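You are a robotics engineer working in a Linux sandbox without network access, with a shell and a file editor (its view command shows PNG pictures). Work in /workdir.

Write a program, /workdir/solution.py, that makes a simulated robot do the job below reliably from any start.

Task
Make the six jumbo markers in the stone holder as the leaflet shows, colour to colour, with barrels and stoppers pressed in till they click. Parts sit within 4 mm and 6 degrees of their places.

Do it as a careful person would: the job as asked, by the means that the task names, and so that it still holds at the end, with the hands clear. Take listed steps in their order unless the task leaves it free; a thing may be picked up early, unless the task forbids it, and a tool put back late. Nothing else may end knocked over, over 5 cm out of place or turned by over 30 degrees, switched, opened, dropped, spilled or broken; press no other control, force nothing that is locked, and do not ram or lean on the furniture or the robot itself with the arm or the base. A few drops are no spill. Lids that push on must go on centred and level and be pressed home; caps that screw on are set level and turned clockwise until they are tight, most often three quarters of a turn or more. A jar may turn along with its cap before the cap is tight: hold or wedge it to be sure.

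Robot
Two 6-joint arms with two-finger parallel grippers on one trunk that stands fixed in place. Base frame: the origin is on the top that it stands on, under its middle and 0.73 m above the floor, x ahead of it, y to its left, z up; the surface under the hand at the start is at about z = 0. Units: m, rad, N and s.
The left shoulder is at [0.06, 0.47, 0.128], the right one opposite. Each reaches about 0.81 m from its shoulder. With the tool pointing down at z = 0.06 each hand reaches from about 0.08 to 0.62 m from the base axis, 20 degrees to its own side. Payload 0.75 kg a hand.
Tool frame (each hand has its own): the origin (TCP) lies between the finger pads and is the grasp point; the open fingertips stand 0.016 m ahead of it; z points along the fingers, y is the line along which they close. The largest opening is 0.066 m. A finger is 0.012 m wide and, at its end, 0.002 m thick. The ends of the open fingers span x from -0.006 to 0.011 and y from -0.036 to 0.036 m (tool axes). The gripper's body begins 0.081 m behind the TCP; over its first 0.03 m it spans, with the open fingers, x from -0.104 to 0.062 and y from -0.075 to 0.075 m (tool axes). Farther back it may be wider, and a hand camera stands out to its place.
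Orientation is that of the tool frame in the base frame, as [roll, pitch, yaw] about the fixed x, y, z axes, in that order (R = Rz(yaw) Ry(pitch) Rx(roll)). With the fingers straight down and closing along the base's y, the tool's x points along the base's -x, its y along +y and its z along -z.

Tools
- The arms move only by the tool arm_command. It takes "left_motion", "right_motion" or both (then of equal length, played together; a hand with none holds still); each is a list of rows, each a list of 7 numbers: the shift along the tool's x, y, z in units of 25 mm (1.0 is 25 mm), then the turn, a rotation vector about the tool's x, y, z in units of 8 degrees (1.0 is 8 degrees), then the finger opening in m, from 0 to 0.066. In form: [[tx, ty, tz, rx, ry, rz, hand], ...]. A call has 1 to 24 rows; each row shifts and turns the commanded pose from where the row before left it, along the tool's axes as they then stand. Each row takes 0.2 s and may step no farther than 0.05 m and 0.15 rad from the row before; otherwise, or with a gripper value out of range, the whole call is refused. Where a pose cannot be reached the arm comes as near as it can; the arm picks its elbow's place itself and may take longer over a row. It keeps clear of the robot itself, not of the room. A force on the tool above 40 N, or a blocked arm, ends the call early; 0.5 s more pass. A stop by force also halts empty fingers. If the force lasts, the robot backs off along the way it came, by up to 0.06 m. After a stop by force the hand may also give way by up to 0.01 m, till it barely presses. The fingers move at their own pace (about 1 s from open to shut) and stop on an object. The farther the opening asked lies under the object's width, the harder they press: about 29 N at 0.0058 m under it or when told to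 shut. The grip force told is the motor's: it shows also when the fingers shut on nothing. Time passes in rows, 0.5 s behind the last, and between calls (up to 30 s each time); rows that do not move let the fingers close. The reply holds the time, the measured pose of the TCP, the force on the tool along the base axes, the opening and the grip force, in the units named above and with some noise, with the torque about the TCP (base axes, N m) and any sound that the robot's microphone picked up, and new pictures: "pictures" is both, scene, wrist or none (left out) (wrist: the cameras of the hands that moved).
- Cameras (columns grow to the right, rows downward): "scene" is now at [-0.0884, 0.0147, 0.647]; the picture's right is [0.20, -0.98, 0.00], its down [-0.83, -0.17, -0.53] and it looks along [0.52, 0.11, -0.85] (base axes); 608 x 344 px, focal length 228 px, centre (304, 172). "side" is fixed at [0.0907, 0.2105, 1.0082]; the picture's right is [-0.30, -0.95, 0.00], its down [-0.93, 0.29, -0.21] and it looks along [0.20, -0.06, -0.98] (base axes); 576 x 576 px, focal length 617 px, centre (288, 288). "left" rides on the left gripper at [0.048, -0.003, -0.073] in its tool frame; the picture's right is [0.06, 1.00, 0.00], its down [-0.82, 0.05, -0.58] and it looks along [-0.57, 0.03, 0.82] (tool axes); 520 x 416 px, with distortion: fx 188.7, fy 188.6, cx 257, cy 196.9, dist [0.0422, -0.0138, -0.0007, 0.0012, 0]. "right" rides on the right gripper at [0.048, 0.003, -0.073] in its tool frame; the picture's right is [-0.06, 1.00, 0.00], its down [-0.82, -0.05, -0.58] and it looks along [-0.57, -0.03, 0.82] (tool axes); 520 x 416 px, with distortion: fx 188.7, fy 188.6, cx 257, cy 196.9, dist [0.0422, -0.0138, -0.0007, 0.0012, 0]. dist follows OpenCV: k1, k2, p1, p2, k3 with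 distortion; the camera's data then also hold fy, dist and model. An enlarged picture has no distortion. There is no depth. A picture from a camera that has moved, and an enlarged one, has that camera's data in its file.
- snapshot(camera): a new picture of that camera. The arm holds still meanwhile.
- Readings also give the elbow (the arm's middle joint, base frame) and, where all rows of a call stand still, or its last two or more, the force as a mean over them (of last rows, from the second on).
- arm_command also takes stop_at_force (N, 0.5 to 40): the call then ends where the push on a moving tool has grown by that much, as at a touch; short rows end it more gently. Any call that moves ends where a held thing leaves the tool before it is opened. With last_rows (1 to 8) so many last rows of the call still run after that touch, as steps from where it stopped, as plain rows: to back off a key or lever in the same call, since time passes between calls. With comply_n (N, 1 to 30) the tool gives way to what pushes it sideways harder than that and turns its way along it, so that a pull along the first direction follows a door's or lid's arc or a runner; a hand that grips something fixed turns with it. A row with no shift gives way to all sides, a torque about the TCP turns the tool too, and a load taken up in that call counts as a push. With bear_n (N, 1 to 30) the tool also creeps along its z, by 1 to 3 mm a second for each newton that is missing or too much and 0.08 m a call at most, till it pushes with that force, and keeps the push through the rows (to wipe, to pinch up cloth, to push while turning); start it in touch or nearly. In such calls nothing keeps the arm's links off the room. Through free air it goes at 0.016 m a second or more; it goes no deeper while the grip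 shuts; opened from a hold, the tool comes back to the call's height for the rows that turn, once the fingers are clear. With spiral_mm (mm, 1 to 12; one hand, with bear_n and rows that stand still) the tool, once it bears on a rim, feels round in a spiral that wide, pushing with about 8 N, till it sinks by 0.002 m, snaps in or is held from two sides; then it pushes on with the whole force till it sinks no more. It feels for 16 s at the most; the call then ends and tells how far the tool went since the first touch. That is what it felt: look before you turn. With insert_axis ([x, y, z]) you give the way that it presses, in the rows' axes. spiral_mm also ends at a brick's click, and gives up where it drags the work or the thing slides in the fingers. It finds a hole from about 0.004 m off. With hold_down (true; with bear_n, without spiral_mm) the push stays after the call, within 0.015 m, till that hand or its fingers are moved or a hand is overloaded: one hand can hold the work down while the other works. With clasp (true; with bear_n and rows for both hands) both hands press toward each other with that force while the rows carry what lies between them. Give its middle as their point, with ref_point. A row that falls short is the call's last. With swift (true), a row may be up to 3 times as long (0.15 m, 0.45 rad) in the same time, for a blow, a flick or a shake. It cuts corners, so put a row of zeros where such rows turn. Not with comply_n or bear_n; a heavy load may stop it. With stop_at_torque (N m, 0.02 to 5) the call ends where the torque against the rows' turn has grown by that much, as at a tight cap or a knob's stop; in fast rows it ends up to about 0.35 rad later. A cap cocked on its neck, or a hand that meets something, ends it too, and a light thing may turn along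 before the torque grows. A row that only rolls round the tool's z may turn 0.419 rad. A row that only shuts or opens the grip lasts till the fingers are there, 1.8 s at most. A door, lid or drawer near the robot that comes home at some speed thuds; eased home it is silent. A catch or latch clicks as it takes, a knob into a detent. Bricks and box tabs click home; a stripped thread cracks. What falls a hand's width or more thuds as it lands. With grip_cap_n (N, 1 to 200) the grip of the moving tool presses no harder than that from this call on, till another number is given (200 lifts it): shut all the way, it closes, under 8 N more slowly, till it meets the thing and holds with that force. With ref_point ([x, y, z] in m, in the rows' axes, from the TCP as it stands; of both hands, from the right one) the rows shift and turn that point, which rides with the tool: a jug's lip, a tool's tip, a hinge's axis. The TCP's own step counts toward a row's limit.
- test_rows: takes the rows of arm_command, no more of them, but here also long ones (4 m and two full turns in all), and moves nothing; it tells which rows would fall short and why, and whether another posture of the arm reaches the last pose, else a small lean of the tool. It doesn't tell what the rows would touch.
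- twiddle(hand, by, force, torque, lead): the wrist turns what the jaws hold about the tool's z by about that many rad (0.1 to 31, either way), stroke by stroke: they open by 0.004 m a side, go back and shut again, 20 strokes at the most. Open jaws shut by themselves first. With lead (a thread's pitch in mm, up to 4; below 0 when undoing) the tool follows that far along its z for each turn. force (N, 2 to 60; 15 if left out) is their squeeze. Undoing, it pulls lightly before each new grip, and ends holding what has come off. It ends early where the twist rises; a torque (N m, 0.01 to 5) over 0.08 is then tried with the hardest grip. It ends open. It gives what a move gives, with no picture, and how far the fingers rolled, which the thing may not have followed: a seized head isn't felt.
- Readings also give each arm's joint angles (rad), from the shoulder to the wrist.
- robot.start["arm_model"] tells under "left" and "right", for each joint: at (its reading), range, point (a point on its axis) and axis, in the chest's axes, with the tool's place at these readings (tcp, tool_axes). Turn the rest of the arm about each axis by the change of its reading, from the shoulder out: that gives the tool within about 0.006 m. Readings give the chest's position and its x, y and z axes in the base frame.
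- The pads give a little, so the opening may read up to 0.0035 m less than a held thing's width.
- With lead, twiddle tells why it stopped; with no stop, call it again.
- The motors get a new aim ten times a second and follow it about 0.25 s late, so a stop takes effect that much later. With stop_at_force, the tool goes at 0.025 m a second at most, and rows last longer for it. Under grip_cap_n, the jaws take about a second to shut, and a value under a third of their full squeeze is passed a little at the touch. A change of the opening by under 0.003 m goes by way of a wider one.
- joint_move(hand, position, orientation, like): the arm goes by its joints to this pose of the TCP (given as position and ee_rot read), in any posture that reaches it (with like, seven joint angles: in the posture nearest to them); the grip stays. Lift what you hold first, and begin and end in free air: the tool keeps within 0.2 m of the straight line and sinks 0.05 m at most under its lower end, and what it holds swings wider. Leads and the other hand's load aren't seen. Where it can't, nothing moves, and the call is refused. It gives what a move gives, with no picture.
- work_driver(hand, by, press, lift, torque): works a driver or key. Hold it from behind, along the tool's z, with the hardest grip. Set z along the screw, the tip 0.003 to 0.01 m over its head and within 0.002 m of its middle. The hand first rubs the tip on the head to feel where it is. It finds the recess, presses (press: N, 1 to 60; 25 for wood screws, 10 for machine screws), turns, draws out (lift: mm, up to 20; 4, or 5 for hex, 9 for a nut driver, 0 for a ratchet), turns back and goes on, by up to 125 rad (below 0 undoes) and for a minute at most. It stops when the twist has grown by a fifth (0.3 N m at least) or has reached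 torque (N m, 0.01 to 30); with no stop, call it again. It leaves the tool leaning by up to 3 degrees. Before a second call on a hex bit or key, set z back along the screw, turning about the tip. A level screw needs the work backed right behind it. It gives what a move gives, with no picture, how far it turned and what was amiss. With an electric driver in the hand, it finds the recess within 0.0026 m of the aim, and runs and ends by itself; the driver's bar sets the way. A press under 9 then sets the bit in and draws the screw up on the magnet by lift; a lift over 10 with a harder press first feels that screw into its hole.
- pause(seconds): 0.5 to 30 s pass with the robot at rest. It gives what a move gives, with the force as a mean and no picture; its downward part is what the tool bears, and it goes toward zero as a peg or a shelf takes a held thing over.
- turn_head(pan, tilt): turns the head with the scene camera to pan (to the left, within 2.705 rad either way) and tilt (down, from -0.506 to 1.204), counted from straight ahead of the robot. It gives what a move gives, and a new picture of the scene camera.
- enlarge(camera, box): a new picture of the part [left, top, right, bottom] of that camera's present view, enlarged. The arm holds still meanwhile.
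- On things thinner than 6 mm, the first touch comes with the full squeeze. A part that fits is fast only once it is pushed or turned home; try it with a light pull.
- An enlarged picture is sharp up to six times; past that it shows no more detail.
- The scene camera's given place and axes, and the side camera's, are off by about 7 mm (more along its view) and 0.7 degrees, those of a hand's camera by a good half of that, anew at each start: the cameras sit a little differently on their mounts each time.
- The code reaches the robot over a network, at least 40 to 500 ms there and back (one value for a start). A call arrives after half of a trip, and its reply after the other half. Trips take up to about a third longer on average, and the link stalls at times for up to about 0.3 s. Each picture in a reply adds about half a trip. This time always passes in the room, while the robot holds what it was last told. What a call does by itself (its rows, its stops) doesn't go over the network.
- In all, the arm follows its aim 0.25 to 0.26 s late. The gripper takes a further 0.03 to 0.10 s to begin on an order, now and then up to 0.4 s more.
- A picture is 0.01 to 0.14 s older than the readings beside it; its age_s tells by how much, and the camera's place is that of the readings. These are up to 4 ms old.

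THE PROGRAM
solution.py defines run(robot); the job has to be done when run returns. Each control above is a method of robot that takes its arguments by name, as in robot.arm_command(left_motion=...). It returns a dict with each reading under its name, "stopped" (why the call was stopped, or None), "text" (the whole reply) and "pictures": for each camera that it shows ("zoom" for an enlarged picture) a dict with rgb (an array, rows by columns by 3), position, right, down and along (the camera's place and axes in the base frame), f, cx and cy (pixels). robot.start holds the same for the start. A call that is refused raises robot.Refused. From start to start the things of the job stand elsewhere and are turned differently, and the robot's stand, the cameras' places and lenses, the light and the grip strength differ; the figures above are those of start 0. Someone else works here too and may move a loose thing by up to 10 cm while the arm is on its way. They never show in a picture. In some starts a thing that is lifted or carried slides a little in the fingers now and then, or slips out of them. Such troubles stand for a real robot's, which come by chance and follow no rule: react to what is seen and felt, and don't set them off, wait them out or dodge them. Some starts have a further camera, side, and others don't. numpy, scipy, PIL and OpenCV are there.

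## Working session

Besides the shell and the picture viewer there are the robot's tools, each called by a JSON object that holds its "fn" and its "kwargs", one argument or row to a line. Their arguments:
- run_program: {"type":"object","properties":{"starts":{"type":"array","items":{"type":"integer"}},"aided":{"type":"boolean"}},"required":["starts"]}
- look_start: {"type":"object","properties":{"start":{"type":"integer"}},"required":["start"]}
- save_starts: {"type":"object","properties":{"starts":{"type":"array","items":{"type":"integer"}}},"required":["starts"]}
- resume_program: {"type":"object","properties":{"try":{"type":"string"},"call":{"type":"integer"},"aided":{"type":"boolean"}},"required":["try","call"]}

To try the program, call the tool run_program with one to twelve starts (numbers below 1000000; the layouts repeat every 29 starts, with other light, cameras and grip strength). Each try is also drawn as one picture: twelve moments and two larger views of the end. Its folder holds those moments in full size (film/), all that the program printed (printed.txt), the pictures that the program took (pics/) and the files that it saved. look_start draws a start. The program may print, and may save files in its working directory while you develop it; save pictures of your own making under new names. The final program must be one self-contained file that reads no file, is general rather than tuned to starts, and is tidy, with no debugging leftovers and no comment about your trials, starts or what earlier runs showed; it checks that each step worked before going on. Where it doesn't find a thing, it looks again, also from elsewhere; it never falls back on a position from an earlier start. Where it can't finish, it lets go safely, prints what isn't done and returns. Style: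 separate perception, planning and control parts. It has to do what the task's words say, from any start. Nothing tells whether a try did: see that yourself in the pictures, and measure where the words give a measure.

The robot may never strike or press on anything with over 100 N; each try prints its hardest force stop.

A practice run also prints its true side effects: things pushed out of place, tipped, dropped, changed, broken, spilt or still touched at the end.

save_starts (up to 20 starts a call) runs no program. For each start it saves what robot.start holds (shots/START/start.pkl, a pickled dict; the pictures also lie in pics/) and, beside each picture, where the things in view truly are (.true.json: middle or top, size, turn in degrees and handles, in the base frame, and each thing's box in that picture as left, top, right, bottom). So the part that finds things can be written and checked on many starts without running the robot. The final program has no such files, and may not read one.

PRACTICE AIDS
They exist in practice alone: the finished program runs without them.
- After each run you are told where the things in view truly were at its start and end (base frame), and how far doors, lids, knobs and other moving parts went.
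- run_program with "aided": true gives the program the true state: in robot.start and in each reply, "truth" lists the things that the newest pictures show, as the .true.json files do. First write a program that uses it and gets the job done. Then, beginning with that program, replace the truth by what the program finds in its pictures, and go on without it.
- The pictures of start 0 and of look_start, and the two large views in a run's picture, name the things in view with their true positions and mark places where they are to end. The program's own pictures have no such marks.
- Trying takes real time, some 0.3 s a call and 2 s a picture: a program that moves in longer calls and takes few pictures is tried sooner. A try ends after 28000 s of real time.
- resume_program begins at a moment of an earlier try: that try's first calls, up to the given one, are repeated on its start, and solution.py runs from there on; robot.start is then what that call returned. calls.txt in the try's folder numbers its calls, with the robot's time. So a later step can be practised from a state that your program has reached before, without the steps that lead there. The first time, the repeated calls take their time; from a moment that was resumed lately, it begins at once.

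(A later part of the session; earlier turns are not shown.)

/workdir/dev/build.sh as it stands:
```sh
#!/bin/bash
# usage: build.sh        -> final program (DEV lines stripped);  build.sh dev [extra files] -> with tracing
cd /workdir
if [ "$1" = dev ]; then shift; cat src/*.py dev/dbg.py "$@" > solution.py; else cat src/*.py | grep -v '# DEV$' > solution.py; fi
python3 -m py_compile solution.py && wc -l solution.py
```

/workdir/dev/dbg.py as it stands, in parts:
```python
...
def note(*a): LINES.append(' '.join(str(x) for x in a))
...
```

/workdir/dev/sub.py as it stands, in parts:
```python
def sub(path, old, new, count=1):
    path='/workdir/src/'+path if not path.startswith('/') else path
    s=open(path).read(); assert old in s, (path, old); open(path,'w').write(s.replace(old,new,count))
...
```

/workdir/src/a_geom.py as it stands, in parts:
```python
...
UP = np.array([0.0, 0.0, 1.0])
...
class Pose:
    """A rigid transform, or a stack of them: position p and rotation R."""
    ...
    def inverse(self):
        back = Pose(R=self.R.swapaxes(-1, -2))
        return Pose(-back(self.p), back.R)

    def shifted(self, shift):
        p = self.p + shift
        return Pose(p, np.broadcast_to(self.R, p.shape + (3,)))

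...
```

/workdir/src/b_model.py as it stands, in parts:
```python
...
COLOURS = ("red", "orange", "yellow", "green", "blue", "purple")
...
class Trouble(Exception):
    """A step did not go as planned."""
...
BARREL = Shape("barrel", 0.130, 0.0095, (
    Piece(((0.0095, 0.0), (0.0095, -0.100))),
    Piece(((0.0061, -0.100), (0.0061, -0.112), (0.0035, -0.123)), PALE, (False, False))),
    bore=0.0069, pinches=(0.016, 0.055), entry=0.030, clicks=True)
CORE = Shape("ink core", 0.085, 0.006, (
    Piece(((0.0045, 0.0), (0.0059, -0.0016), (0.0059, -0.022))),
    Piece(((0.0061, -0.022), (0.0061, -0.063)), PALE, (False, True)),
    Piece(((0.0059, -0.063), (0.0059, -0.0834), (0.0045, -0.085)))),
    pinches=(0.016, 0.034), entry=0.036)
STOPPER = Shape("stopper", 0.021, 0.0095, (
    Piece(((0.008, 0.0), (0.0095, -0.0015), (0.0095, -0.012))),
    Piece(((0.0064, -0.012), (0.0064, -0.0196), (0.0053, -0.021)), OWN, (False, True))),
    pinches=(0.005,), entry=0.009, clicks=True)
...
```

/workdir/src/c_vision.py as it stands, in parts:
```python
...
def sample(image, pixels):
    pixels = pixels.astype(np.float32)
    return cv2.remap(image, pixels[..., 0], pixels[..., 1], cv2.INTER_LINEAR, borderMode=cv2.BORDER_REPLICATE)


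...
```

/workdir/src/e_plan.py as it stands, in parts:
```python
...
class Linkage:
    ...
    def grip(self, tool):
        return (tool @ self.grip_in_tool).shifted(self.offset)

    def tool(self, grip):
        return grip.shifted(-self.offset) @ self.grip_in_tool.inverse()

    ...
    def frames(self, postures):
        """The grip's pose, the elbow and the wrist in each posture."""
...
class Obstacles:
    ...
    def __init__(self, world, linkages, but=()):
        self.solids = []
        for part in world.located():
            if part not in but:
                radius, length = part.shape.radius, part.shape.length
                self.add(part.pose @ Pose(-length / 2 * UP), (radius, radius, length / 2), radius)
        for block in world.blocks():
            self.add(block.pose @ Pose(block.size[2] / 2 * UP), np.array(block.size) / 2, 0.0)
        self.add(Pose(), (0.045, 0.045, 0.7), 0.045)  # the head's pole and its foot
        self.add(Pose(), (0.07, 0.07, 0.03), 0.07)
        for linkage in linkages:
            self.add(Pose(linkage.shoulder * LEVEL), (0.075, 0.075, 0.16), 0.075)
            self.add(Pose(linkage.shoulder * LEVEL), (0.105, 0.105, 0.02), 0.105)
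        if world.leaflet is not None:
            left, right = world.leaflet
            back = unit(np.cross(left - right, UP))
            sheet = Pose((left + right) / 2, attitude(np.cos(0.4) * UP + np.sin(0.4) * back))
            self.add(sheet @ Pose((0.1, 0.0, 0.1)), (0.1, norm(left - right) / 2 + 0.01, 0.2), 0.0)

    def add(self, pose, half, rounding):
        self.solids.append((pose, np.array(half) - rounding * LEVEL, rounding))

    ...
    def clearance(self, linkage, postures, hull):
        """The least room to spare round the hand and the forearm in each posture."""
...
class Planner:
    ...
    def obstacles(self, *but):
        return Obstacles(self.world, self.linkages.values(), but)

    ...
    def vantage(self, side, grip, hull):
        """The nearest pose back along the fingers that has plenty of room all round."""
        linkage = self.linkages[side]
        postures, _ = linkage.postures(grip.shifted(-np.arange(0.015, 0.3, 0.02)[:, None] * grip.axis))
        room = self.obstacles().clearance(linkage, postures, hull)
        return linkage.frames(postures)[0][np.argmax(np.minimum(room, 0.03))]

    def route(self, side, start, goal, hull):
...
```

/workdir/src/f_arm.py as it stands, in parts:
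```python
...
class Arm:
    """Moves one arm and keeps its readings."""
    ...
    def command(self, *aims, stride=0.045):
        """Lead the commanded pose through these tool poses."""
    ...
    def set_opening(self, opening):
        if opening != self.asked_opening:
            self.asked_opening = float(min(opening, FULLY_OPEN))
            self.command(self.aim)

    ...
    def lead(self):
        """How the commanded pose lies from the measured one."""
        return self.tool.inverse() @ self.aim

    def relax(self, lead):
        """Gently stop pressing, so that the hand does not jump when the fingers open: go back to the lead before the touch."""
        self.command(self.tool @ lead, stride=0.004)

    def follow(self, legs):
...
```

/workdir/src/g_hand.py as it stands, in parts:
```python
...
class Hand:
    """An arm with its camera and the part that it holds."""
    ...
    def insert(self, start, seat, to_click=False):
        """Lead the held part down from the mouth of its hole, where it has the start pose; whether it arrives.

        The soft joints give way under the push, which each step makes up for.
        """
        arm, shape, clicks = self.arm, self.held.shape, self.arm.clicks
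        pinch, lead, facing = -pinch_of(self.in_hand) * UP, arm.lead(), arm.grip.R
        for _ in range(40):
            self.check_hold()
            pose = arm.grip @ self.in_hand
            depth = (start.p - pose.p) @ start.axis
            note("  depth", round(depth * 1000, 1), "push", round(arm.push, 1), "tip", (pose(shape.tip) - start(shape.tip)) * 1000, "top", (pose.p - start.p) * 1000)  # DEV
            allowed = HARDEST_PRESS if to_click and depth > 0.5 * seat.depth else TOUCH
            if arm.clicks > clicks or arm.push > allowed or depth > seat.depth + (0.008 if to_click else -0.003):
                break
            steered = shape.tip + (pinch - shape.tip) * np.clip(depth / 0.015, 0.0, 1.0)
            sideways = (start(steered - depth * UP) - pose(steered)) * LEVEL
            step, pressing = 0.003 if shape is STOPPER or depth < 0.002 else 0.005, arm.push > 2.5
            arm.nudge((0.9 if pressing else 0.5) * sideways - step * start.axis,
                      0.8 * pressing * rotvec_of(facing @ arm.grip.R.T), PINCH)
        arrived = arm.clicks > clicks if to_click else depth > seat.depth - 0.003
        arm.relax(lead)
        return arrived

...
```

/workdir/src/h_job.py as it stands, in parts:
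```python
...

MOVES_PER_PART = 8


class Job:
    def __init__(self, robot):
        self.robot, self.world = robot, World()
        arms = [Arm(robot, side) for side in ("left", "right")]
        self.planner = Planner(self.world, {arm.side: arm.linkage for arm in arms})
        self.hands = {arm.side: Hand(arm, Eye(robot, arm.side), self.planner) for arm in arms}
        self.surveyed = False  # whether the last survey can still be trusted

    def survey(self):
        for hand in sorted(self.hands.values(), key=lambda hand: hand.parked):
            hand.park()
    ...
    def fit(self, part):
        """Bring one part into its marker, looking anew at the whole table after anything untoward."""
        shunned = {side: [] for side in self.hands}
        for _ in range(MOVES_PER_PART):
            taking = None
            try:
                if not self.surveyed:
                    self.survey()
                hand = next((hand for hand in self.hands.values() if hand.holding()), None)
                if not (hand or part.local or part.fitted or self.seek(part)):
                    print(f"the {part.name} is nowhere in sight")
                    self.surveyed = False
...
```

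```bash
cd /workdir; cat > /tmp/ed1.py <<'EOF'
import sys; sys.path.insert(0,'dev')
from sub import sub, between
sub('e_plan.py','''        self.add(Pose(), (0.045, 0.045, 0.7), 0.045)  # the head's pole and its foot
        self.add(Pose(), (0.07, 0.07, 0.03), 0.07)
''','''        self.add(Pose((-0.1, 0.0, 0.66)), (0.1, 0.1, 0.09), 0.1)   # the head
        self.add(Pose((-0.07, 0.0, 0.0)), (0.115, 0.045, 0.7), 0.045)  # its pole, which leans back
        self.add(Pose(), (0.07, 0.07, 0.03), 0.07)                 # the pole's foot
''')
sub('e_plan.py','''        """The nearest pose back along the fingers that has plenty of room all round."""
        linkage = self.linkages[side]
        postures, _ = linkage.postures(grip.shifted(-np.arange(0.015, 0.3, 0.02)[:, None] * grip.axis))
        room = self.obstacles().clearance(linkage, postures, hull)
        return linkage.frames(postures)[0][np.argmax(np.minimum(room, 0.03))]
''','''        """A pose not far back along the fingers that has plenty of room all round."""
        linkage, distances = self.linkages[side], np.arange(0.015, 0.3, 0.02)
        postures, _ = linkage.postures(grip.shifted(-distances[:, None] * grip.axis))
        room = self.obstacles().clearance(linkage, postures, hull)
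        return linkage.frames(postures)[0][np.argmax(np.minimum(room, 0.03) - 0.05 * distances)]
''')
sub('f_arm.py','''        """How the commanded pose lies from the measured one."""
        return self.tool.inverse() @ self.aim
''','''        """The commanded pose, with its height counted from the measured one."""
        return self.aim.shifted(-self.tool.p * UP)
''')
sub('f_arm.py','''        self.command(self.tool @ lead, stride=0.004)
''','''        self.command(lead.shifted(self.tool.p * UP), stride=0.004)
''')
sub('g_hand.py','''            step, pressing = 0.003 if shape is STOPPER or depth < 0.002 else 0.005, arm.push > 2.5
''','''            step, pressing = 0.003 if shape is STOPPER or depth < 0.002 else 0.005, arm.push > 2.5
            lead = lead if pressing else arm.lead()
''')
sub('h_job.py','MOVES_PER_PART = 8\n','MOVES_PER_PART = 16\nSEARCHES_PER_PART = 2\n')
sub('h_job.py','''        shunned = {side: [] for side in self.hands}
''','''        shunned, searches = {side: [] for side in self.hands}, 0
''')
sub('h_job.py','''                    self.surveyed = False
                    return
                if part.fitted:
''','''                    self.surveyed, searches = False, searches + 1
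                    if searches == SEARCHES_PER_PART:
                        return
                    continue
                if part.fitted:
''')
EOF
python3 /tmp/ed1.py; cat dev/sub.py; cat dev/tr.sh; dev/tr.sh 019_start1037 "REPLAN put" 25 12 1
```

```text
def sub(path, old, new, count=1):
    path='/workdir/src/'+path if not path.startswith('/') else path
    s=open(path).read(); assert old in s, (path, old); open(path,'w').write(s.replace(old,new,count))
def between(path, a, b, new):
    path='/workdir/src/'+path if not path.startswith('/') else path
    s=open(path).read(); i=s.index(a); j=s.index(b,i) if b else len(s); open(path,'w').write(s[:i]+new+s[j:])
#!/bin/bash
# tr.sh run pattern before after
grep -v '   loose' /workdir/runs/$1/trace.txt | grep -B${3:-10} -A${4:-0} -m${5:-9} "$2" | sed 's/np.float64//g' | cut -c1-175
  depth 7.2 push 3.5 tip [-0.03 -0.06 -7.14] top [-0.08 -1.18 -7.19]
      [r #799 t=836.2 n=1 p=[180.6  86.1 166.3] e=[ 1.93 -0.19  6.98] a=1.2 f=[-1.1 -3.9  4.7] w=17.6]  
  depth 7.2 push 2.7 tip [ 0.   -0.95 -7.16] top [ 0.01 -1.92 -7.21]
      [r #800 t=836.9 n=1 p=[180.6  87.5 166.3] e=[ 1.9  -0.12  9.96] a=1.2 f=[-2.2 -7.4  6.5] w=17.6]  
  depth 7.2 push 4.5 tip [-0.03  0.42 -7.17] top [-0.   -0.53 -7.21]
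      [r #801 t=837.7 n=1 p=[180.7  87.8 166.3] e=[ 1.97  0.1  12.95] a=1.3 f=[-1.2 -2.2  9.2] w=17.6]  
  depth 7.2 push 7.2 tip [ 0.04  0.75 -7.16] top [ 0.09 -0.22 -7.2 ]
      [r #802 t=838.5 n=1 p=[181.   89.1 166.3] e=[ 2.3   1.61 15.93] a=1.8 f=[ 0.2 -0.9 11.3] w=17.6]  
  depth 7.2 push 9.3 tip [ 0.43  2.24 -7.14] top [ 0.41  1.12 -7.19]
      [r #803 t=839.3 n=1 p=[181.1  89.6 166.2] e=[ 2.78  3.66 18.76] a=2.4 f=[ 1.   2.3 13.9] w=17.6]  
  depth 7.3 push 11.9 tip [ 0.57  2.8  -7.23] top [ 0.53  1.64 -7.28]
      [r #804 t=840.0 n=1 p=[180.7  89.1 166.2] e=[ 2.82  5.24 21.66] a=2.8 f=[ 2.   5.2 14.7] w=17.6]  
  depth 7.3 push 12.7 tip [ 0.1   2.24 -7.24] top [ 0.11  1.12 -7.29]
      [r #805 t=840.8 n=1 p=[180.2  87.9 165.9] e=[ 2.38  5.63 24.26] a=3.2 f=[ 2.4  3.9 17.8] w=17.6]  heard: snap
  depth 7.6 push 15.8 tip [-0.42  0.99 -7.54] top [-0.39 -0.09 -7.59]
      [r #806 t=843.2 n=9 p=[180.5  86.5 166.6] e=[ 1.97 -1.3  -7.07] a=1.1 f=[0.8 0.9 0.4] w=17.6]  heard: pop
      [r #807 t=843.9 n=1 p=[180.4  86.  166.7] e=[ 1.87 -1.8  -9.97] a=1.2 f=[-1.  -1.5 -0.8] w=17.6]  
      [r #808 t=844.8 n=1 p=[180.3  85.3 167.8] e=[  1.77  -2.5  -11.87] a=1.5 f=[ 1.8  2.2 -1.1] w=17.6]  
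      [r #809 t=845.5 n=1 p=[180.6  85.5 168.8] e=[  2.07  -2.3  -13.87] a=1.5 f=[-0.5 -3.2 -3.5] w=17.6]  
      [r #810 t=846.3 n=1 p=[180.2  85.2 169.2] e=[  1.67  -2.6  -16.47] a=1.7 f=[-0.3 -0.7 -3.7] w=17.6]  
      [r #811 t=847.1 n=1 p=[180.2  85.7 173.3] e=[  1.67  -2.1  -15.37] a=1.7 f=[-1.4 -2.3 -4.6] w=17.6]  
      [r #812 t=847.8 n=1 p=[181.   88.3 189.8] e=[  1.83  -2.44 -12.87] a=1.4 f=[-0.5 -4.8 -2.9] w=17.6]  
      [r #813 t=848.6 n=1 p=[180.5  87.2 196.5] e=[  1.89  -1.72 -18.17] a=2.0 f=[ 0.  -0.4 -4. ] w=17.6]  
      [r #814 t=849.4 n=1 p=[179.9  86.8 204.9] e=[  1.5   -1.07 -21.77] a=2.2 f=[ 0.5  0.1 -3.2] w=17.6]  
      [r #815 t=850.1 n=1 p=[179.8  86.7 218.4] e=[  1.19  -0.4  -20.27] a=2.1 f=[ 0.5  0.5 -4.3] w=17.6]  
REPLAN put
PUT green stopper right 0.5 final
      [r #816 t=850.9 n=1 p=[181.6  84.  217.2] e=[ 1.8  -2.7  -4.52] a=1.0 f=[-1.8 -5.2 -3.1] w=17.6]  
      [r #817 t=851.9 n=2 p=[185.1  58.  209.8] e=[  1.44   1.02 -11.87] a=1.5 f=[ 4.3 10.5  2.1] w=17.6]  
  LOOK #818 right span 0.016
    held kept green stopper 48 0.87 [-2.03  0.17  5.75] 29.35 [ 8.26  0.29 24.05]
    locate holder 371 0.92 [-0.31  0.57 -0.18] [ 0.22 -0.31 -0.21] 1
  offset right [ 5.03  1.99 -6.1 ] [ 3.19  2.83 -7.78]
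      [r #819 t=853.7 n=2 p=[178.6  83.  206.8] e=[-0.41 -3.99 -3.09] a=1.2 f=[-3.  -7.9 -2.7] w=17.6]  
      [r #820 t=854.5 n=1 p=[178.7  83.8 207. ] e=[-0.31 -3.19 -1.61] a=1.1 f=[-2.4 -6.2 -0.8] w=17.6]  
  LOOK #821 right span 0.006
    held kept green stopper 53 0.96 [-1.86  0.26  5.3 ] 29.8 [ 8.57  0.39 23.52]
    locate holder 370 0.93 [-0.99 -0.09  0.2 ] [-0.11  0.01  0.02] 1
```

```bash
cd /workdir; cat > dev/x_drop.py <<'EOF'
# dev hook: let some parts fall out of the fingers while they are carried
import random
DROP=dict(todo=[],count=None,rng=None)
_take=Hand.take
def take(self,part,grip):
    DROP['count']=None
    _take(self,part,grip)
    if self.held and part.name in DROP['todo']:
        DROP['todo'].remove(part.name); DROP['count']=DROP['rng'].choice([0,1,1,2,2,3]); DROP['frac']=DROP['rng'].random()
Hand.take=take
_follow=Arm.follow
def follow(self,legs):
    for leg in legs:
        if DROP['count']==0 and self.asked_opening==0.0:
            DROP['count']=None
            n=max(2,int(DROP['frac']*len(leg.p))); _follow(self,[leg[:n]])
            note('DROPPED at',self.tool.p*1000); print('dropped at',self.tool.p*1000)
            self.set_opening(0.03); self.set_opening(0.0)
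            raise Trouble('the held thing left the tool')
        if DROP['count']: DROP['count']-=1
        _follow(self,[leg])
Arm.follow=follow
_run2=run
def run(robot):
    r=DROP['rng']=random.Random(int(abs(robot.start['left_position'][0])*1e5+abs(robot.start['right_position'][1])*1e8))
    DROP['todo']=[f'{c} {s.name}' for s,k in ((BARREL,2),(CORE,2),(STOPPER,1)) for c in r.sample(COLOURS,k)]; DROP['count']=None
    MAXT[0]=30
    print(DROP['todo'])
    _run2(robot)
EOF
dev/build.sh dev dev/x_drop.py
```

```text
2139 solution.py
```

{"fn": "run_program", "kwargs": {
  "starts": [1044,1045,1046,1047]
}}

```text
start 1044: the program ran to its end; ended at 1857 s after 1210 calls; force stops 0; side effects: none; picture: runs/020_start1044/film.png
truly, at the start (base frame, m): stone marker holder middle [0.286, 0.15, 0.02], turned -90.0 degrees; red ink core middle [0.362, -0.176, 0.047], turned -90.0 degrees; orange ink core middle [0.41, -0.176, 0.047], turned -90.0 degrees; yellow ink core middle [0.362, -0.08, 0.047], turned -90.0 degrees; green ink core middle [0.41, -0.128, 0.047], turned -90.0 degrees; blue ink core middle [0.362, -0.128, 0.047], turned -90.0 degrees; purple ink core middle [0.41, -0.08, 0.047], turned -90.0 degrees; red marker barrel middle [0.353, 0.429, 0.071], turned -70.0 degrees; red end stopper middle [0.277, -0.04, 0.011], turned -147.0 degrees; orange marker barrel middle [0.292, 0.458, 0.071], turned -70.0 degrees; orange end stopper middle [0.178, 0.013, 0.011], turned -59.0 degrees; yellow marker barrel middle [0.369, 0.383, 0.071], turned -70.0 degrees; yellow end stopper middle [0.218, 0.039, 0.011], turned -107.0 degrees; green marker barrel middle [0.324, 0.367, 0.071], turned -70.0 degrees; green end stopper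 middle [0.358, 0.07, 0.011], turned -52.0 degrees; blue marker barrel middle [0.337, 0.474, 0.071], turned -70.0 degrees
truly, at the end (base frame, m): stone marker holder middle [0.286, 0.15, 0.02], turned -90.0 degrees; red ink core middle [0.285, 0.256, 0.087], turned -68.0 degrees; orange ink core middle [0.286, 0.213, 0.087], turned -50.0 degrees; yellow ink core middle [0.361, -0.084, 0.047], turned -90.0 degrees; green ink core middle [0.285, 0.13, 0.087], turned -132.0 degrees; blue ink core middle [0.287, 0.087, 0.087], turned 169.0 degrees; purple ink core middle [0.285, 0.046, 0.087], turned -108.0 degrees; red marker barrel middle [0.286, 0.255, 0.075], turned -130.0 degrees; red end stopper middle [0.286, 0.255, 0.142], turned -123.0 degrees; orange marker barrel middle [0.285, 0.213, 0.075], turned -23.0 degrees; orange end stopper middle [0.285, 0.214, 0.142], turned -80.0 degrees; yellow marker barrel middle [0.095, 0.215, 0.009], turned -91.0 degrees; yellow end stopper middle [0.218, 0.039, 0.011], turned -107.0 degrees; green marker barrel middle [0.286, 0.129, 0.075], turned -74.0 degrees; green end stopper middle [0.286, 0.129, 0.142], turned 28.0 degrees; blue marker barrel middle [0.286, 0.087, 0.075], turned -134.0 degrees
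['blue barrel', 'yellow barrel', 'blue ink core', 'orange ink core', 'orange stopper']
dropped at [299.  250.9 308.8]
the held thing left the tool; looking again
dropped at [335.5 472.7 195.1]
the held thing left the tool; looking again
dropped at [306.8 -93.7 161.4]
the held thing left the tool; looking again
dropped at [348.1 -89.6 264.7]
the held thing left the tool; looking again
the left hand met something on its way down; looking again
there is no way to take the red stopper where it seems to be; looking again
the right hand met something on its way down; looking again
dropped at [285.5 215.9 211.3]
the held thing left the tool; looking again
the orange stopper is not where it was; looking again
Not fitted: yellow barrel, yellow ink core, yellow stopper

start 1045: the program ran to its end; ended at 3311 s after 1572 calls; force stops 0; side effects: none; picture: runs/020_start1045/film.png
truly, at the start (base frame, m): stone marker holder middle [0.313, 0.058, 0.02], turned -84.0 degrees; red ink core middle [0.347, -0.253, 0.047], turned -90.0 degrees; orange ink core middle [0.395, -0.253, 0.047], turned -90.0 degrees; yellow ink core middle [0.347, -0.157, 0.047], turned -90.0 degrees; green ink core middle [0.395, -0.205, 0.047], turned -90.0 degrees; blue ink core middle [0.347, -0.205, 0.047], turned -90.0 degrees; purple ink core middle [0.395, -0.157, 0.047], turned -90.0 degrees; red marker barrel middle [0.282, 0.298, 0.071], turned -93.0 degrees; red end stopper middle [0.211, -0.174, 0.011], turned 16.0 degrees; orange marker barrel middle [0.237, 0.349, 0.071], turned -93.0 degrees; orange end stopper middle [0.219, 0.095, 0.011], turned -173.0 degrees; yellow marker barrel middle [0.279, 0.25, 0.071], turned -93.0 degrees; yellow end stopper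 middle [0.402, -0.101, 0.011], turned -89.0 degrees; green marker barrel middle [0.231, 0.253, 0.071], turned -93.0 degrees; green end stopper middle [0.333, -0.299, 0.011], turned -158.0 degrees; blue marker barrel middle [0.285, 0.346, 0.071], turned -93.0 degrees
truly, at the end (base frame, m): stone marker holder middle [0.313, 0.058, 0.02], turned -84.0 degrees; red ink core middle [0.302, 0.164, 0.087], turned -121.0 degrees; orange ink core middle [0.305, 0.046, 0.046], turned 179.0 degrees; yellow ink core middle [0.347, -0.158, 0.047], turned -90.0 degrees; green ink core middle [0.395, -0.206, 0.047], turned -90.0 degrees; blue ink core middle [0.32, -0.006, 0.087], turned -58.0 degrees; purple ink core middle [0.325, -0.046, 0.087], turned -23.0 degrees; red marker barrel middle [0.302, 0.163, 0.075], turned -131.0 degrees; red end stopper middle [0.303, 0.164, 0.142], turned 93.0 degrees; orange marker barrel middle [0.306, 0.121, 0.075], turned -5.0 degrees; orange end stopper middle [0.219, 0.095, 0.011], turned -173.0 degrees; yellow marker barrel middle [0.093, -0.217, 0.009], turned 43.0 degrees; yellow end stopper middle [0.402, -0.101, 0.011], turned -89.0 degrees; green marker barrel middle [0.086, 0.214, 0.009], turned -178.0 degrees; green end stopper middle [0.333, -0.299, 0.011], turned -158.0 degrees; blue marker barrel middle [0.32, -0.005, 0.075], turned -126.0 degrees
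be; looking again
there is no way to take the orange ink core where it seems to be; looking again
there is no way to take the orange ink core where it seems to be; looking again
there is no way to take the orange ink core where it seems to be; looking again
there is no way to take the orange ink core where it seems to be; looking again
there is no way to take the orange ink core where it seems to be; looking again
there is no way to take the orange ink core where it seems to be; looking again
there is no way to take the orange ink core where it seems to be; looking again
there is no way to take the orange ink core where it seems to be; looking again
there is no way to take the orange ink core where it seems to be; looking again
there is no way to take the orange ink core where it seems to be; looking again
there is no way to take the orange ink core where it seems to be; looking again
there is no way to take the orange ink core where it seems to be; looking again
there is no way to take the orange ink core where it seems to be; looking again
there is no way to take the orange ink core where it seems to be; looking again
there is no way to take the orange ink core where it seems to be; looking again
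there is no way to take the orange ink core where it seems to be; looking again
there is no way to take the orange ink core where it seems to be; looking again
there is no way to take the orange ink core where it seems to be; looking again
there is no way to take the orange ink core where it seems to be; looking again
there is no way to take the orange ink core where it seems to be; looking again
there is no way to take the orange ink core where it seems to be; looking again
there is no way to take the orange ink core where it seems to be; looking again
there is no way to take the orange ink core where it seems to be; looking again
there is no way to take the orange ink core where it seems to be; looking again
there is no way to take the orange ink core where it seems to be; looking again
there is no way to take the orange ink core where it seems to be; looking again
there is no way to take the orange ink core where it seems to be; looking again
there is no way to take the orange ink core where it seems to be; looking again
dropped at [186.4 -41.1 100.6]
the held thing left the tool; looking again
Not fitted: yellow barrel, green barrel, orange ink core, yellow ink core, green ink core, orange stopper, yellow stopper, green stopper, blue stopper, purple stopper

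start 1046: the program ran to its end; ended at 2334 s after 1290 calls; force stops 0; side effects: none; picture: runs/020_start1046/film.png
truly, at the start (base frame, m): stone marker holder middle [0.206, 0.063, 0.02], turned -77.0 degrees; red ink core middle [0.313, -0.298, 0.047], turned -91.0 degrees; orange ink core middle [0.361, -0.299, 0.047], turned -91.0 degrees; yellow ink core middle [0.314, -0.202, 0.047], turned -91.0 degrees; green ink core middle [0.362, -0.251, 0.047], turned -91.0 degrees; blue ink core middle [0.314, -0.25, 0.047], turned -91.0 degrees; purple ink core middle [0.362, -0.203, 0.047], turned -91.0 degrees; red marker barrel middle [0.249, 0.336, 0.071], turned -119.0 degrees; red end stopper middle [0.385, -0.044, 0.011], turned -111.0 degrees; orange marker barrel middle [0.23, 0.401, 0.071], turned -119.0 degrees; orange end stopper middle [0.331, -0.166, 0.011], turned -106.0 degrees; yellow marker barrel middle [0.225, 0.294, 0.071], turned -119.0 degrees; yellow end stopper middle [0.346, -0.022, 0.011], turned 18.0 degrees; green marker barrel middle [0.183, 0.317, 0.071], turned -119.0 degrees; green end stopper middle [0.478, -0.307, 0.011], turned 165.0 degrees; blue marker barrel middle [0.272, 0.378, 0.071], turned -119.0 degrees
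truly, at the end (base frame, m): stone marker holder middle [0.207, 0.063, 0.02], turned -77.0 degrees; red ink core middle [0.184, 0.166, 0.087], turned -12.0 degrees; orange ink core middle [0.193, 0.126, 0.087], turned -77.0 degrees; yellow ink core middle [0.2, 0.084, 0.087], turned -172.0 degrees; green ink core middle [0.212, 0.043, 0.087], turned -84.0 degrees; blue ink core middle [0.221, 0.002, 0.087], turned -52.0 degrees; purple ink core middle [0.362, -0.204, 0.047], turned -91.0 degrees; red marker barrel middle [0.183, 0.165, 0.075], turned -166.0 degrees; red end stopper middle [0.183, 0.165, 0.142], turned -135.0 degrees; orange marker barrel middle [0.192, 0.125, 0.075], turned -29.0 degrees; orange end stopper middle [0.193, 0.125, 0.142], turned 57.0 degrees; yellow marker barrel middle [0.201, 0.084, 0.075], turned -15.0 degrees; yellow end stopper middle [0.201, 0.085, 0.142], turned -18.0 degrees; green marker barrel middle [0.211, 0.043, 0.075], turned 173.0 degrees; green end stopper middle [0.212, 0.043, 0.142], turned -104.0 degrees; blue marker barrel middle [0.221, 0.002, 0.075], turned 146.0 degrees
['purple barrel', 'red barrel', 'yellow ink core', 'purple ink core', 'yellow stopper']
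dropped at [186.2 170.3 215.3]
the held thing left the tool; looking again
the red barrel is not where it was; looking again
the red barrel is not where it was; looking again
dropped at [230.9   3.7 312. ]
the held thing left the tool; looking again
dropped at [269.7 -78.2 262.1]
the held thing left the tool; looking again
dropped at [342.2 -18.1  38.8]
the held thing left the tool; looking again
there is no way to take the yellow stopper where it seems to be; looking again
the yellow stopper is not where it was; looking again
Not fitted: purple barrel, purple ink core, purple stopper

start 1047: the program ran to its end; ended at 2837 s after 1661 calls; force stops 0; side effects: none; picture: runs/020_start1047/film.png
truly, at the start (base frame, m): stone marker holder middle [0.23, 0.14, 0.02], turned 168.0 degrees; red ink core middle [0.27, -0.228, 0.047], turned -85.0 degrees; orange ink core middle [0.318, -0.224, 0.047], turned -85.0 degrees; yellow ink core middle [0.263, -0.132, 0.047], turned -85.0 degrees; green ink core middle [0.314, -0.176, 0.047], turned -85.0 degrees; blue ink core middle [0.266, -0.18, 0.047], turned -85.0 degrees; purple ink core middle [0.31, -0.128, 0.047], turned -85.0 degrees; red marker barrel middle [0.285, 0.355, 0.071], turned -56.0 degrees; red end stopper middle [0.342, -0.088, 0.011], turned -66.0 degrees; orange marker barrel middle [0.219, 0.368, 0.071], turned -56.0 degrees; orange end stopper middle [0.442, -0.192, 0.011], turned -147.0 degrees; yellow marker barrel middle [0.312, 0.315, 0.071], turned -56.0 degrees; yellow end stopper middle [0.368, 0.005, 0.011], turned 110.0 degrees; green marker barrel middle [0.272, 0.288, 0.071], turned -56.0 degrees; green end stopper middle [0.216, -0.03, 0.011], turned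 18.0 degrees; blue marker barrel middle [0.259, 0.395, 0.071], turned -56.0 degrees
truly, at the end (base frame, m): stone marker holder middle [0.23, 0.14, 0.02], turned 168.0 degrees; red ink core middle [0.333, 0.118, 0.087], turned -85.0 degrees; orange ink core middle [0.292, 0.127, 0.087], turned -118.0 degrees; yellow ink core middle [0.261, -0.136, 0.047], turned -87.0 degrees; green ink core middle [0.21, 0.144, 0.087], turned -113.0 degrees; blue ink core middle [0.263, -0.184, 0.047], turned -87.0 degrees; purple ink core middle [0.128, 0.159, 0.087], turned -92.0 degrees; red marker barrel middle [0.333, 0.118, 0.075], turned -46.0 degrees; red end stopper middle [0.333, 0.118, 0.142], turned -23.0 degrees; orange marker barrel middle [0.292, 0.127, 0.075], turned -83.0 degrees; orange end stopper middle [0.292, 0.128, 0.142], turned -36.0 degrees; yellow marker barrel middle [0.174, 0.157, 0.049], turned -72.0 degrees; yellow end stopper middle [0.368, 0.005, 0.011], turned 110.0 degrees; green marker barrel middle [0.209, 0.144, 0.075], turned -81.0 degrees; green end stopper middle [0.211, 0.147, 0.151], turned 91.0 degrees; blue marker barrel middle [0.364, 0.479, 0.009], turned 89.0 degrees

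there is no way to take the yellow barrel where it seems to be; looking again
there is no way to take the yellow barrel where it seems to be; looking again
there is no way to take the yellow barrel where it seems to be; looking again
there is no way to take the yellow barrel where it seems to be; looking again
there is no way to take the yellow barrel where it seems to be; looking again
there is no way to take the yellow barrel where it seems to be; looking again
there is no way to take the yellow barrel where it seems to be; looking again
there is no way to take the yellow barrel where it seems to be; looking again
dropped at [155.7 167.6 265.2]
the held thing left the tool; looking again
the blue barrel has left the left hand; looking again
there is no way to take the yellow barrel where it seems to be; looking again
there is no way to take the yellow barrel where it seems to be; looking again
there is no way to take the yellow barrel where it seems to be; looking again
there is no way to take the yellow barrel where it seems to be; looking again
there is no way to take the yellow barrel where it seems to be; looking again
there is no way to take the yellow barrel where it seems to be; looking again
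there is no way to take the yellow barrel where it seems to be; looking again
there is no way to take the yellow barrel where it seems to be; looking again
there is no way to take the yellow barrel where it seems to be; looking again
there is no way to take the yellow barrel where it seems to be; looking again
there is no way to take the yellow barrel where it seems to be; looking again
there is no way to take the yellow barrel where it seems to be; looking again
there is no way to take the yellow barrel where it seems to be; looking again
there is no way to take the yellow barrel where it seems to be; looking again
there is no way to take the yellow barrel where it seems to be; looking again
there is no way to take the yellow barrel where it seems to be; looking again
the left arm stopped: stopped in row 5 (left hand): the held thing left the tool; the commanded pose is now the measured one; looking again
dropped at [ 279.5 -224.6  256.3]
the held thing left the tool; looking again
the red ink core is not where it was; looking again
the red ink core is not where it was; looking again
dropped at [202.6 158.  205.6]
the held thing left the tool; looking again
Not fitted: yellow barrel, blue barrel, yellow ink core, blue ink core, yellow stopper, blue stopper
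```

```bash
cd /workdir; for s in 1044 1045 1046 1047; do echo == $s; grep -E "^(TAKE|PUT|DROPPED|TROUBLE|REPLAN|SEEK|NOWAY|  took)" runs/020_start$s/trace.txt | sed 's/np.float64//g' | cut -c1-130 | uniq -c | awk '/DROPPED/{n=14} n>0{print; n--}' | head -64; done
```

```text
== 1044
      1 DROPPED at [299.  250.9 308.8]
      1 TROUBLE the held thing left the tool 
      1 TAKE yellow barrel left 17.0 [0.46 0.27 0.01] [ 1.    0.01 -0.  ]
      1 REPLAN take
      1 TAKE yellow barrel left 17.4 [0.36 0.27 0.01] [-1.   -0.    0.01]
      1   took yellow barrel [55.46  0.34 11.07] -90.13012661651058 [1.   0.01 0.  ]
      1 PUT yellow barrel left 0.4 [0.06 0.21 0.01]
      1 TAKE yellow barrel left 14.0 [0.06 0.21 0.01] [-1.  0.  0.]
      1 REPLAN take
      1 TAKE yellow barrel left 17.4 [0.17 0.21 0.01] [ 1.   -0.01 -0.  ]
      1 REPLAN take
      1 TAKE yellow barrel left 14.0 [0.06 0.21 0.01] [-1.    0.01  0.01]
      1 REPLAN take
      1 TAKE yellow barrel left 17.4 [0.17 0.21 0.01] [ 1.   -0.01 -0.  ]
      1 DROPPED at [335.5 472.7 195.1]
      1 TROUBLE the held thing left the tool 
      1 TAKE blue barrel left 0.4 [0.33 0.47 0.14] [0. 0. 1.]
      1   took blue barrel [-4.73 -0.21 -3.54] 18.12092201191666 [-0.31 -0.   -0.95]
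      1 PUT blue barrel left 0.3 final
      1 TAKE purple barrel left 0.7 [0.3  0.4  0.14] [0. 0. 1.]
      1   took purple barrel [-5.86 -0.49 -3.84] 17.88841691209613 [-0.31  0.   -0.95]
      1 PUT purple barrel left 0.8 final
      1 TAKE yellow barrel left 20.9 [0.16 0.21 0.01] [ 1.   -0.01 -0.  ]
      1 REPLAN take
      1 TAKE yellow barrel left 17.5 [0.06 0.21 0.01] [-1.    0.01  0.01]
      1 REPLAN take
      1 TAKE yellow barrel left 21.1 [0.16 0.21 0.01] [ 1.   -0.01 -0.01]
      1 REPLAN take
      1 DROPPED at [306.8 -93.7 161.4]
      1 TROUBLE the held thing left the tool 
      1 TAKE orange ink core left 0.6 [ 0.33 -0.1   0.08] [0.   0.01 1.  ]
      1 REPLAN take
      1 TAKE orange ink core left 0.3 [ 0.31 -0.1   0.11] [-0.01 -0.    1.  ]
      1   took orange ink core [-8.38 -0.55 -1.44] 33.74916999707531 [-0.56  0.01 -0.83]
      1 PUT orange ink core left 0.0 final
      1 TAKE green ink core right 2.0 [ 0.41 -0.13  0.09] [0. 0. 1.]
      1   took green ink core [-22.84  -0.03 -13.31] 42.75513346031663 [-0.68  0.   -0.73]
      1 PUT green ink core right 1.3 final
      1 TAKE blue ink core right 0.9 [ 0.37 -0.13  0.09] [0. 0. 1.]
      1   took blue ink core [-8.71 -0.13 -1.04] 35.12779496135998 [-0.58  0.01 -0.82]
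      1 PUT blue ink core right 0.5 final
      1 DROPPED at [348.1 -89.6 264.7]
      1 TROUBLE the held thing left the tool 
      1 TAKE blue ink core right 8.7 [ 0.27 -0.12  0.03] [-0.94 -0.34  0.  ]
      1   took blue ink core [15.94 -0.09 11.46] -89.52237124379145 [ 1.    0.01 -0.01]
      1 PUT blue ink core right 0.8 [ 0.11 -0.23  0.01]
      1 TAKE blue ink core right 3.1 [ 0.11 -0.23  0.01] [-1.  0.  0.]
      1   took blue ink core [-28.68  -0.32 -11.26] 48.77754995941839 [-0.75  0.   -0.66]
      1 PUT blue ink core right 1.6 final
      1 TAKE purple ink core right 0.4 [ 0.41 -0.08  0.09] [0. 0. 1.]
      1   took purple ink core [-9.04  0.64 -1.78] 35.235097337207456 [-0.58  0.01 -0.82]
      1 PUT purple ink core right 0.1 final
      1 TAKE red stopper left 6.7 [ 0.28 -0.04  0.02] [-0. -0.  1.]
      1 TROUBLE the left hand met something on its way down 
      1 TAKE red stopper right 6.4 [ 0.28 -0.04  0.02] [-0. -0.  1.]
      1 DROPPED at [285.5 215.9 211.3]
      1 TROUBLE the held thing left the tool 
      1 TAKE orange stopper left 2.2 [0.39 0.27 0.01] [ 0.44  0.9  -0.  ]
      1 TROUBLE the orange stopper is not where it was 
      1 SEEK orange stopper [0.39 0.26 0.01]
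      1 TAKE orange stopper left 0.2 [0.29 0.21 0.15] [ 0.07 -0.05  1.  ]
      1   took orange stopper [-2.14 -0.45  6.77] 26.32600200531255 [-0.44 -0.01 -0.9 ]
      1 PUT orange stopper left 0.2 final
      1 TAKE green stopper left 0.5 [0.36 0.07 0.02] [-0. -0.  1.]
== 1045
      1 DROPPED at [289.7 111.4 315.8]
      1 TROUBLE the held thing left the tool 
      1 TAKE yellow barrel left 17.1 [ 0.2  -0.02  0.01] [-0.57 -0.82 -0.  ]
      1 REPLAN take
      1 TAKE yellow barrel right 17.6 [0.26 0.06 0.01] [0.57 0.82 0.  ]
      1   took yellow barrel [-52.    -0.22  30.93] 110.51997019066751 [-0.94 -0.01  0.35]
      1 PUT yellow barrel right 0.8 [-0.02 -0.21  0.01]
      1 TAKE yellow barrel right 16.7 [-0.02 -0.21  0.01] [-0.71  0.71  0.  ]
      1   took yellow barrel [-16.32  -0.12   9.54] 89.37595422579993 [-1.    0.01 -0.01]
      1 PUT yellow barrel right 0.3 [ 0.1  -0.19  0.01]
      1 TAKE yellow barrel right 13.4 [ 0.1  -0.19  0.01] [0. 1. 0.]
      1 REPLAN take
      1 TAKE yellow barrel right 17.7 [ 0.1  -0.29  0.  ] [-0.   -1.   -0.01]
      1   took yellow barrel [55.58  0.2   9.83] -89.94184949263828 [ 1. -0. -0.]
      1 DROPPED at [299.3  76.1 296.6]
      1 TROUBLE the held thing left the tool 
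      1 TAKE green barrel left 17.4 [0.46 0.09 0.01] [ 0.99 -0.16 -0.  ]
      1   took green barrel [-57.18   0.73  10.79] 89.90452287309947 [-1.    0.01 -0.  ]
      1 PUT green barrel left 0.1 [0.1  0.17 0.01]
      1 REPLAN put
      1 PUT green barrel left 2.1 [0.1  0.17 0.01]
      1 TAKE green barrel left 13.7 [0.1  0.17 0.01] [-0. -1.  0.]
      1 REPLAN take
      1 TAKE green barrel left 18.0 [0.1  0.27 0.01] [0. 1. 0.]
      1 REPLAN take
      1 TAKE green barrel left 13.9 [0.1  0.17 0.01] [ 0.01 -1.    0.02]
      1 REPLAN take
      1 TAKE green barrel left 17.9 [0.1  0.27 0.01] [0. 1. 0.]
      1 DROPPED at [301.1 111.7 221.3]
      1 TROUBLE the held thing left the tool 
      1 NOWAY orange ink core [0.32 0.02 0.03] [-0.04 -1.   -0.  ]
      1 SEEK orange ink core [0.32 0.06 0.04]
      1 NOWAY orange ink core [0.32 0.1  0.03] [ 0.02  1.   -0.01]
      1 SEEK orange ink core [0.32 0.05 0.04]
      1 NOWAY orange ink core [0.32 0.1  0.03] [ 0.02  1.   -0.01]
      1 SEEK orange ink core [0.32 0.05 0.04]
      1 NOWAY orange ink core [0.32 0.1  0.03] [ 0.02  1.   -0.01]
      1 SEEK orange ink core [0.32 0.05 0.04]
      1 NOWAY orange ink core [0.32 0.01 0.04] [-0.03 -1.    0.02]
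      1 SEEK orange ink core [0.32 0.05 0.03]
      1 NOWAY orange ink core [0.32 0.1  0.03] [ 0.02  1.   -0.  ]
      1 SEEK orange ink core [0.32 0.05 0.03]
      1 DROPPED at [186.4 -41.1 100.6]
      1 TROUBLE the held thing left the tool 
      1 TAKE blue stopper right 0.1 [0.17 0.1  0.02] [ 0. -0.  1.]
      1 REPLAN take
      1 TAKE blue stopper left 7.5 [0.17 0.1  0.  ] [ 0. -0. -1.]
      1 REPLAN take
      1 TAKE blue stopper right 0.1 [0.17 0.1  0.02] [ 0.01 -0.    1.  ]
      1 REPLAN take
      1 TAKE blue stopper left 7.6 [0.17 0.1  0.  ] [ 0. -0. -1.]
      1 REPLAN take
      1 TAKE blue stopper right 0.1 [0.17 0.1  0.02] [-0.   -0.01  1.  ]
      1 REPLAN take
      1 TAKE blue stopper left 7.4 [0.17 0.1  0.  ] [ 0.  0. -1.]
      1 REPLAN take
== 1046
      1 DROPPED at [186.2 170.3 215.3]
      1 TROUBLE the held thing left the tool 
      1 TAKE red barrel left 5.3 [0.25 0.21 0.04] [ 0.85  0.53 -0.01]
      1 TROUBLE the red barrel is not where it was 
      1 TAKE red barrel left 18.2 [0.2  0.17 0.03] [ 0.02 -0.03 -1.  ]
      1 TROUBLE the red barrel is not where it was 
      1 SEEK red barrel [0.2  0.17 0.09]
      1 TAKE red barrel left 0.0 [0.18 0.16 0.15] [-0.    0.05  1.  ]
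      1   took red barrel [-5.16 -0.02 -3.43] 17.9728782615423 [-0.31  0.   -0.95]
      1 PUT red barrel left 0.0 final
      1 TAKE orange barrel left 0.8 [0.23 0.4  0.14] [0. 0. 1.]
      1   took orange barrel [-4.96 -0.41 -3.36] 17.95254850679501 [-0.31  0.   -0.95]
      1 PUT orange barrel left 0.7 final
      1 TAKE yellow barrel left 0.8 [0.23 0.29 0.14] [0. 0. 1.]
      1 DROPPED at [230.9   3.7 312. ]
      1 TROUBLE the held thing left the tool 
      1 TAKE purple barrel left 33.4 [0.32 0.2  0.01] [-0.62  0.78 -0.  ]
      1   took purple barrel [43.38 -0.2  43.35] -125.62466257110621 [ 0.81 -0.    0.58]
      1 PUT purple barrel left 2.6 [ 0.03 -0.23  0.01]
      1 TAKE purple barrel right 17.7 [ 0.03 -0.23  0.01] [-0.71 -0.71  0.  ]
      1   took purple barrel [-16.33   0.87  10.35] 90.18222136632008 [-1. -0.  0.]
      1 PUT purple barrel right 0.3 [-0.02 -0.21  0.01]
      1 TAKE purple barrel right 13.7 [-0.02 -0.21  0.01] [-0.71  0.71  0.  ]
      1 REPLAN take
      1 TAKE purple barrel right 18.0 [ 0.06 -0.28  0.  ] [ 0.71 -0.71 -0.01]
      1 REPLAN take
      1 TAKE purple barrel right 13.9 [-0.02 -0.21  0.01] [-0.71  0.71  0.02]
      1 REPLAN take
      1 DROPPED at [269.7 -78.2 262.1]
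      1 TROUBLE the held thing left the tool 
      1 TAKE yellow ink core right 7.8 [ 0.2  -0.18  0.01] [-0.59 -0.81 -0.01]
      1   took yellow ink core [35.52  0.83 10.65] -90.08684625591948 [1.   0.05 0.  ]
      1 PUT yellow ink core right 1.1 [ 0.14 -0.13  0.01]
      1 TAKE yellow ink core right 3.2 [ 0.14 -0.13  0.01] [1. 0. 0.]
      1   took yellow ink core [-29.94   0.61 -10.72] 48.94414853263338 [-0.75 -0.   -0.66]
      1 PUT yellow ink core right 1.5 final
      1 TAKE green ink core right 0.4 [ 0.36 -0.26  0.09] [0. 0. 1.]
      1   took green ink core [-6.54 -1.14 -2.23] 26.303486056931696 [-0.44 -0.   -0.9 ]
      1 PUT green ink core right 0.2 final
      1 TAKE blue ink core right 0.2 [ 0.32 -0.26  0.09] [0. 0. 1.]
      1   took blue ink core [-6.35  0.75 -2.78] 27.1144181814637 [-0.46 -0.   -0.89]
      1 PUT blue ink core right 0.1 final
      1 DROPPED at [342.2 -18.1  38.8]
      1 TROUBLE the held thing left the tool 
      1 NOWAY yellow stopper [0.37 0.   0.01] [ 0.94 -0.33  0.  ]
      1 SEEK yellow stopper [0.36 0.   0.01]
      1 TAKE yellow stopper left 0.9 [0.36 0.01 0.02] [0. 0. 1.]
      1   took yellow stopper [-2.95  0.31  6.07] 26.70024206154484 [-0.45 -0.01 -0.89]
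      1 PUT yellow stopper left 0.1 final
      1 REPLAN put
      1 PUT yellow stopper left 5.5 final
      1 REPLAN put
      1 PUT yellow stopper left 6.2 final
      1 REPLAN put
      1 PUT yellow stopper left 0.2 [0.35 0.16 0.02]
      1 TAKE yellow stopper left 0.4 [0.35 0.16 0.02] [0. 0. 1.]
== 1047
      1 DROPPED at [239.6 150.4 264.1]
      1 TROUBLE the held thing left the tool 
      1 NOWAY yellow barrel [0.12 0.15 0.04] [-1.   -0.06 -0.01]
      1 SEEK yellow barrel [0.19 0.15 0.04]
      1 NOWAY yellow barrel [0.12 0.14 0.04] [-1.   -0.07 -0.  ]
      1 SEEK yellow barrel [0.18 0.15 0.04]
      1 NOWAY yellow barrel [0.12 0.14 0.04] [-1.   -0.07 -0.  ]
      1 SEEK yellow barrel [0.18 0.15 0.04]
      1 NOWAY yellow barrel [0.12 0.14 0.04] [-1.   -0.07 -0.  ]
      1 SEEK yellow barrel [0.18 0.15 0.04]
      1 NOWAY yellow barrel [0.12 0.14 0.04] [-1.   -0.07 -0.  ]
      1 SEEK yellow barrel [0.18 0.15 0.04]
      1 NOWAY yellow barrel [0.12 0.14 0.04] [-1.   -0.07 -0.  ]
      1 SEEK yellow barrel [0.18 0.15 0.04]
      1 DROPPED at [155.7 167.6 265.2]
      1 TROUBLE the held thing left the tool 
      1 TAKE blue barrel left 20.2 [0.2  0.31 0.01] [ 0.02  1.   -0.  ]
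      1   took blue barrel [-54.68  -3.47  10.92] 90.69332410313595 [-1.   -0.06  0.01]
      1 PUT blue barrel left 0.3 [0.49 0.45 0.01]
      1 TROUBLE the blue barrel has left the left hand 
      1 TAKE blue barrel left 15.9 [0.49 0.46 0.01] [0.66 0.75 0.  ]
      1 REPLAN take
      1 TAKE blue barrel left 20.3 [0.42 0.39 0.  ] [-0.66 -0.75 -0.01]
      1   took blue barrel [55.67 -0.52 12.62] -90.02569633033332 [1. 0. 0.]
      1 PUT blue barrel left 0.3 [0.07 0.26 0.01]
      1 TAKE blue barrel left 16.0 [0.07 0.26 0.01] [1. 0. 0.]
      1 REPLAN take
      1 TAKE blue barrel left 19.7 [-0.03  0.26  0.01] [-1.    0.   -0.01]
      1 DROPPED at [ 279.5 -224.6  256.3]
      1 TROUBLE the held thing left the tool 
      1 TAKE red ink core right 2.3 [ 0.29 -0.23  0.11] [0. 0. 1.]
      1 TROUBLE the red ink core is not where it was 
      1 TAKE red ink core right 2.5 [ 0.29 -0.23  0.11] [0. 0. 1.]
      1 TROUBLE the red ink core is not where it was 
      1 TAKE red ink core right 4.7 [ 0.31 -0.24  0.08] [ 0.02 -0.    1.  ]
      1 REPLAN take
      1 TAKE red ink core right 3.3 [ 0.29 -0.23  0.11] [ 0.   -0.01  1.  ]
      1   took red ink core [-10.54  -0.09   0.81] 41.61558304143513 [-0.66 -0.01 -0.75]
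      1 PUT red ink core right 1.6 [ 0.19 -0.25  0.09]
      1 TAKE red ink core right 2.5 [ 0.19 -0.25  0.09] [0. 0. 1.]
      1   took red ink core [-23.31  -0.6  -13.19] 42.85922625244212 [-0.68  0.   -0.73]
      1 PUT red ink core right 1.7 final
      1 DROPPED at [202.6 158.  205.6]
      1 TROUBLE the held thing left the tool 
      1 TAKE green stopper left 0.5 [0.08 0.28 0.02] [-0. -0.  1.]
      1   took green stopper [-1.02 -0.73  6.73] 17.78039205590212 [-0.31 -0.   -0.95]
      1 PUT green stopper left 0.2 final
      1 TAKE purple stopper left 0.1 [ 0.44 -0.01  0.02] [-0.  0.  1.]
      1   took purple stopper [-1.93  0.23  8.79] 25.78950636285336 [-0.44  0.   -0.9 ]
      1 PUT purple stopper left 0.0 final
```

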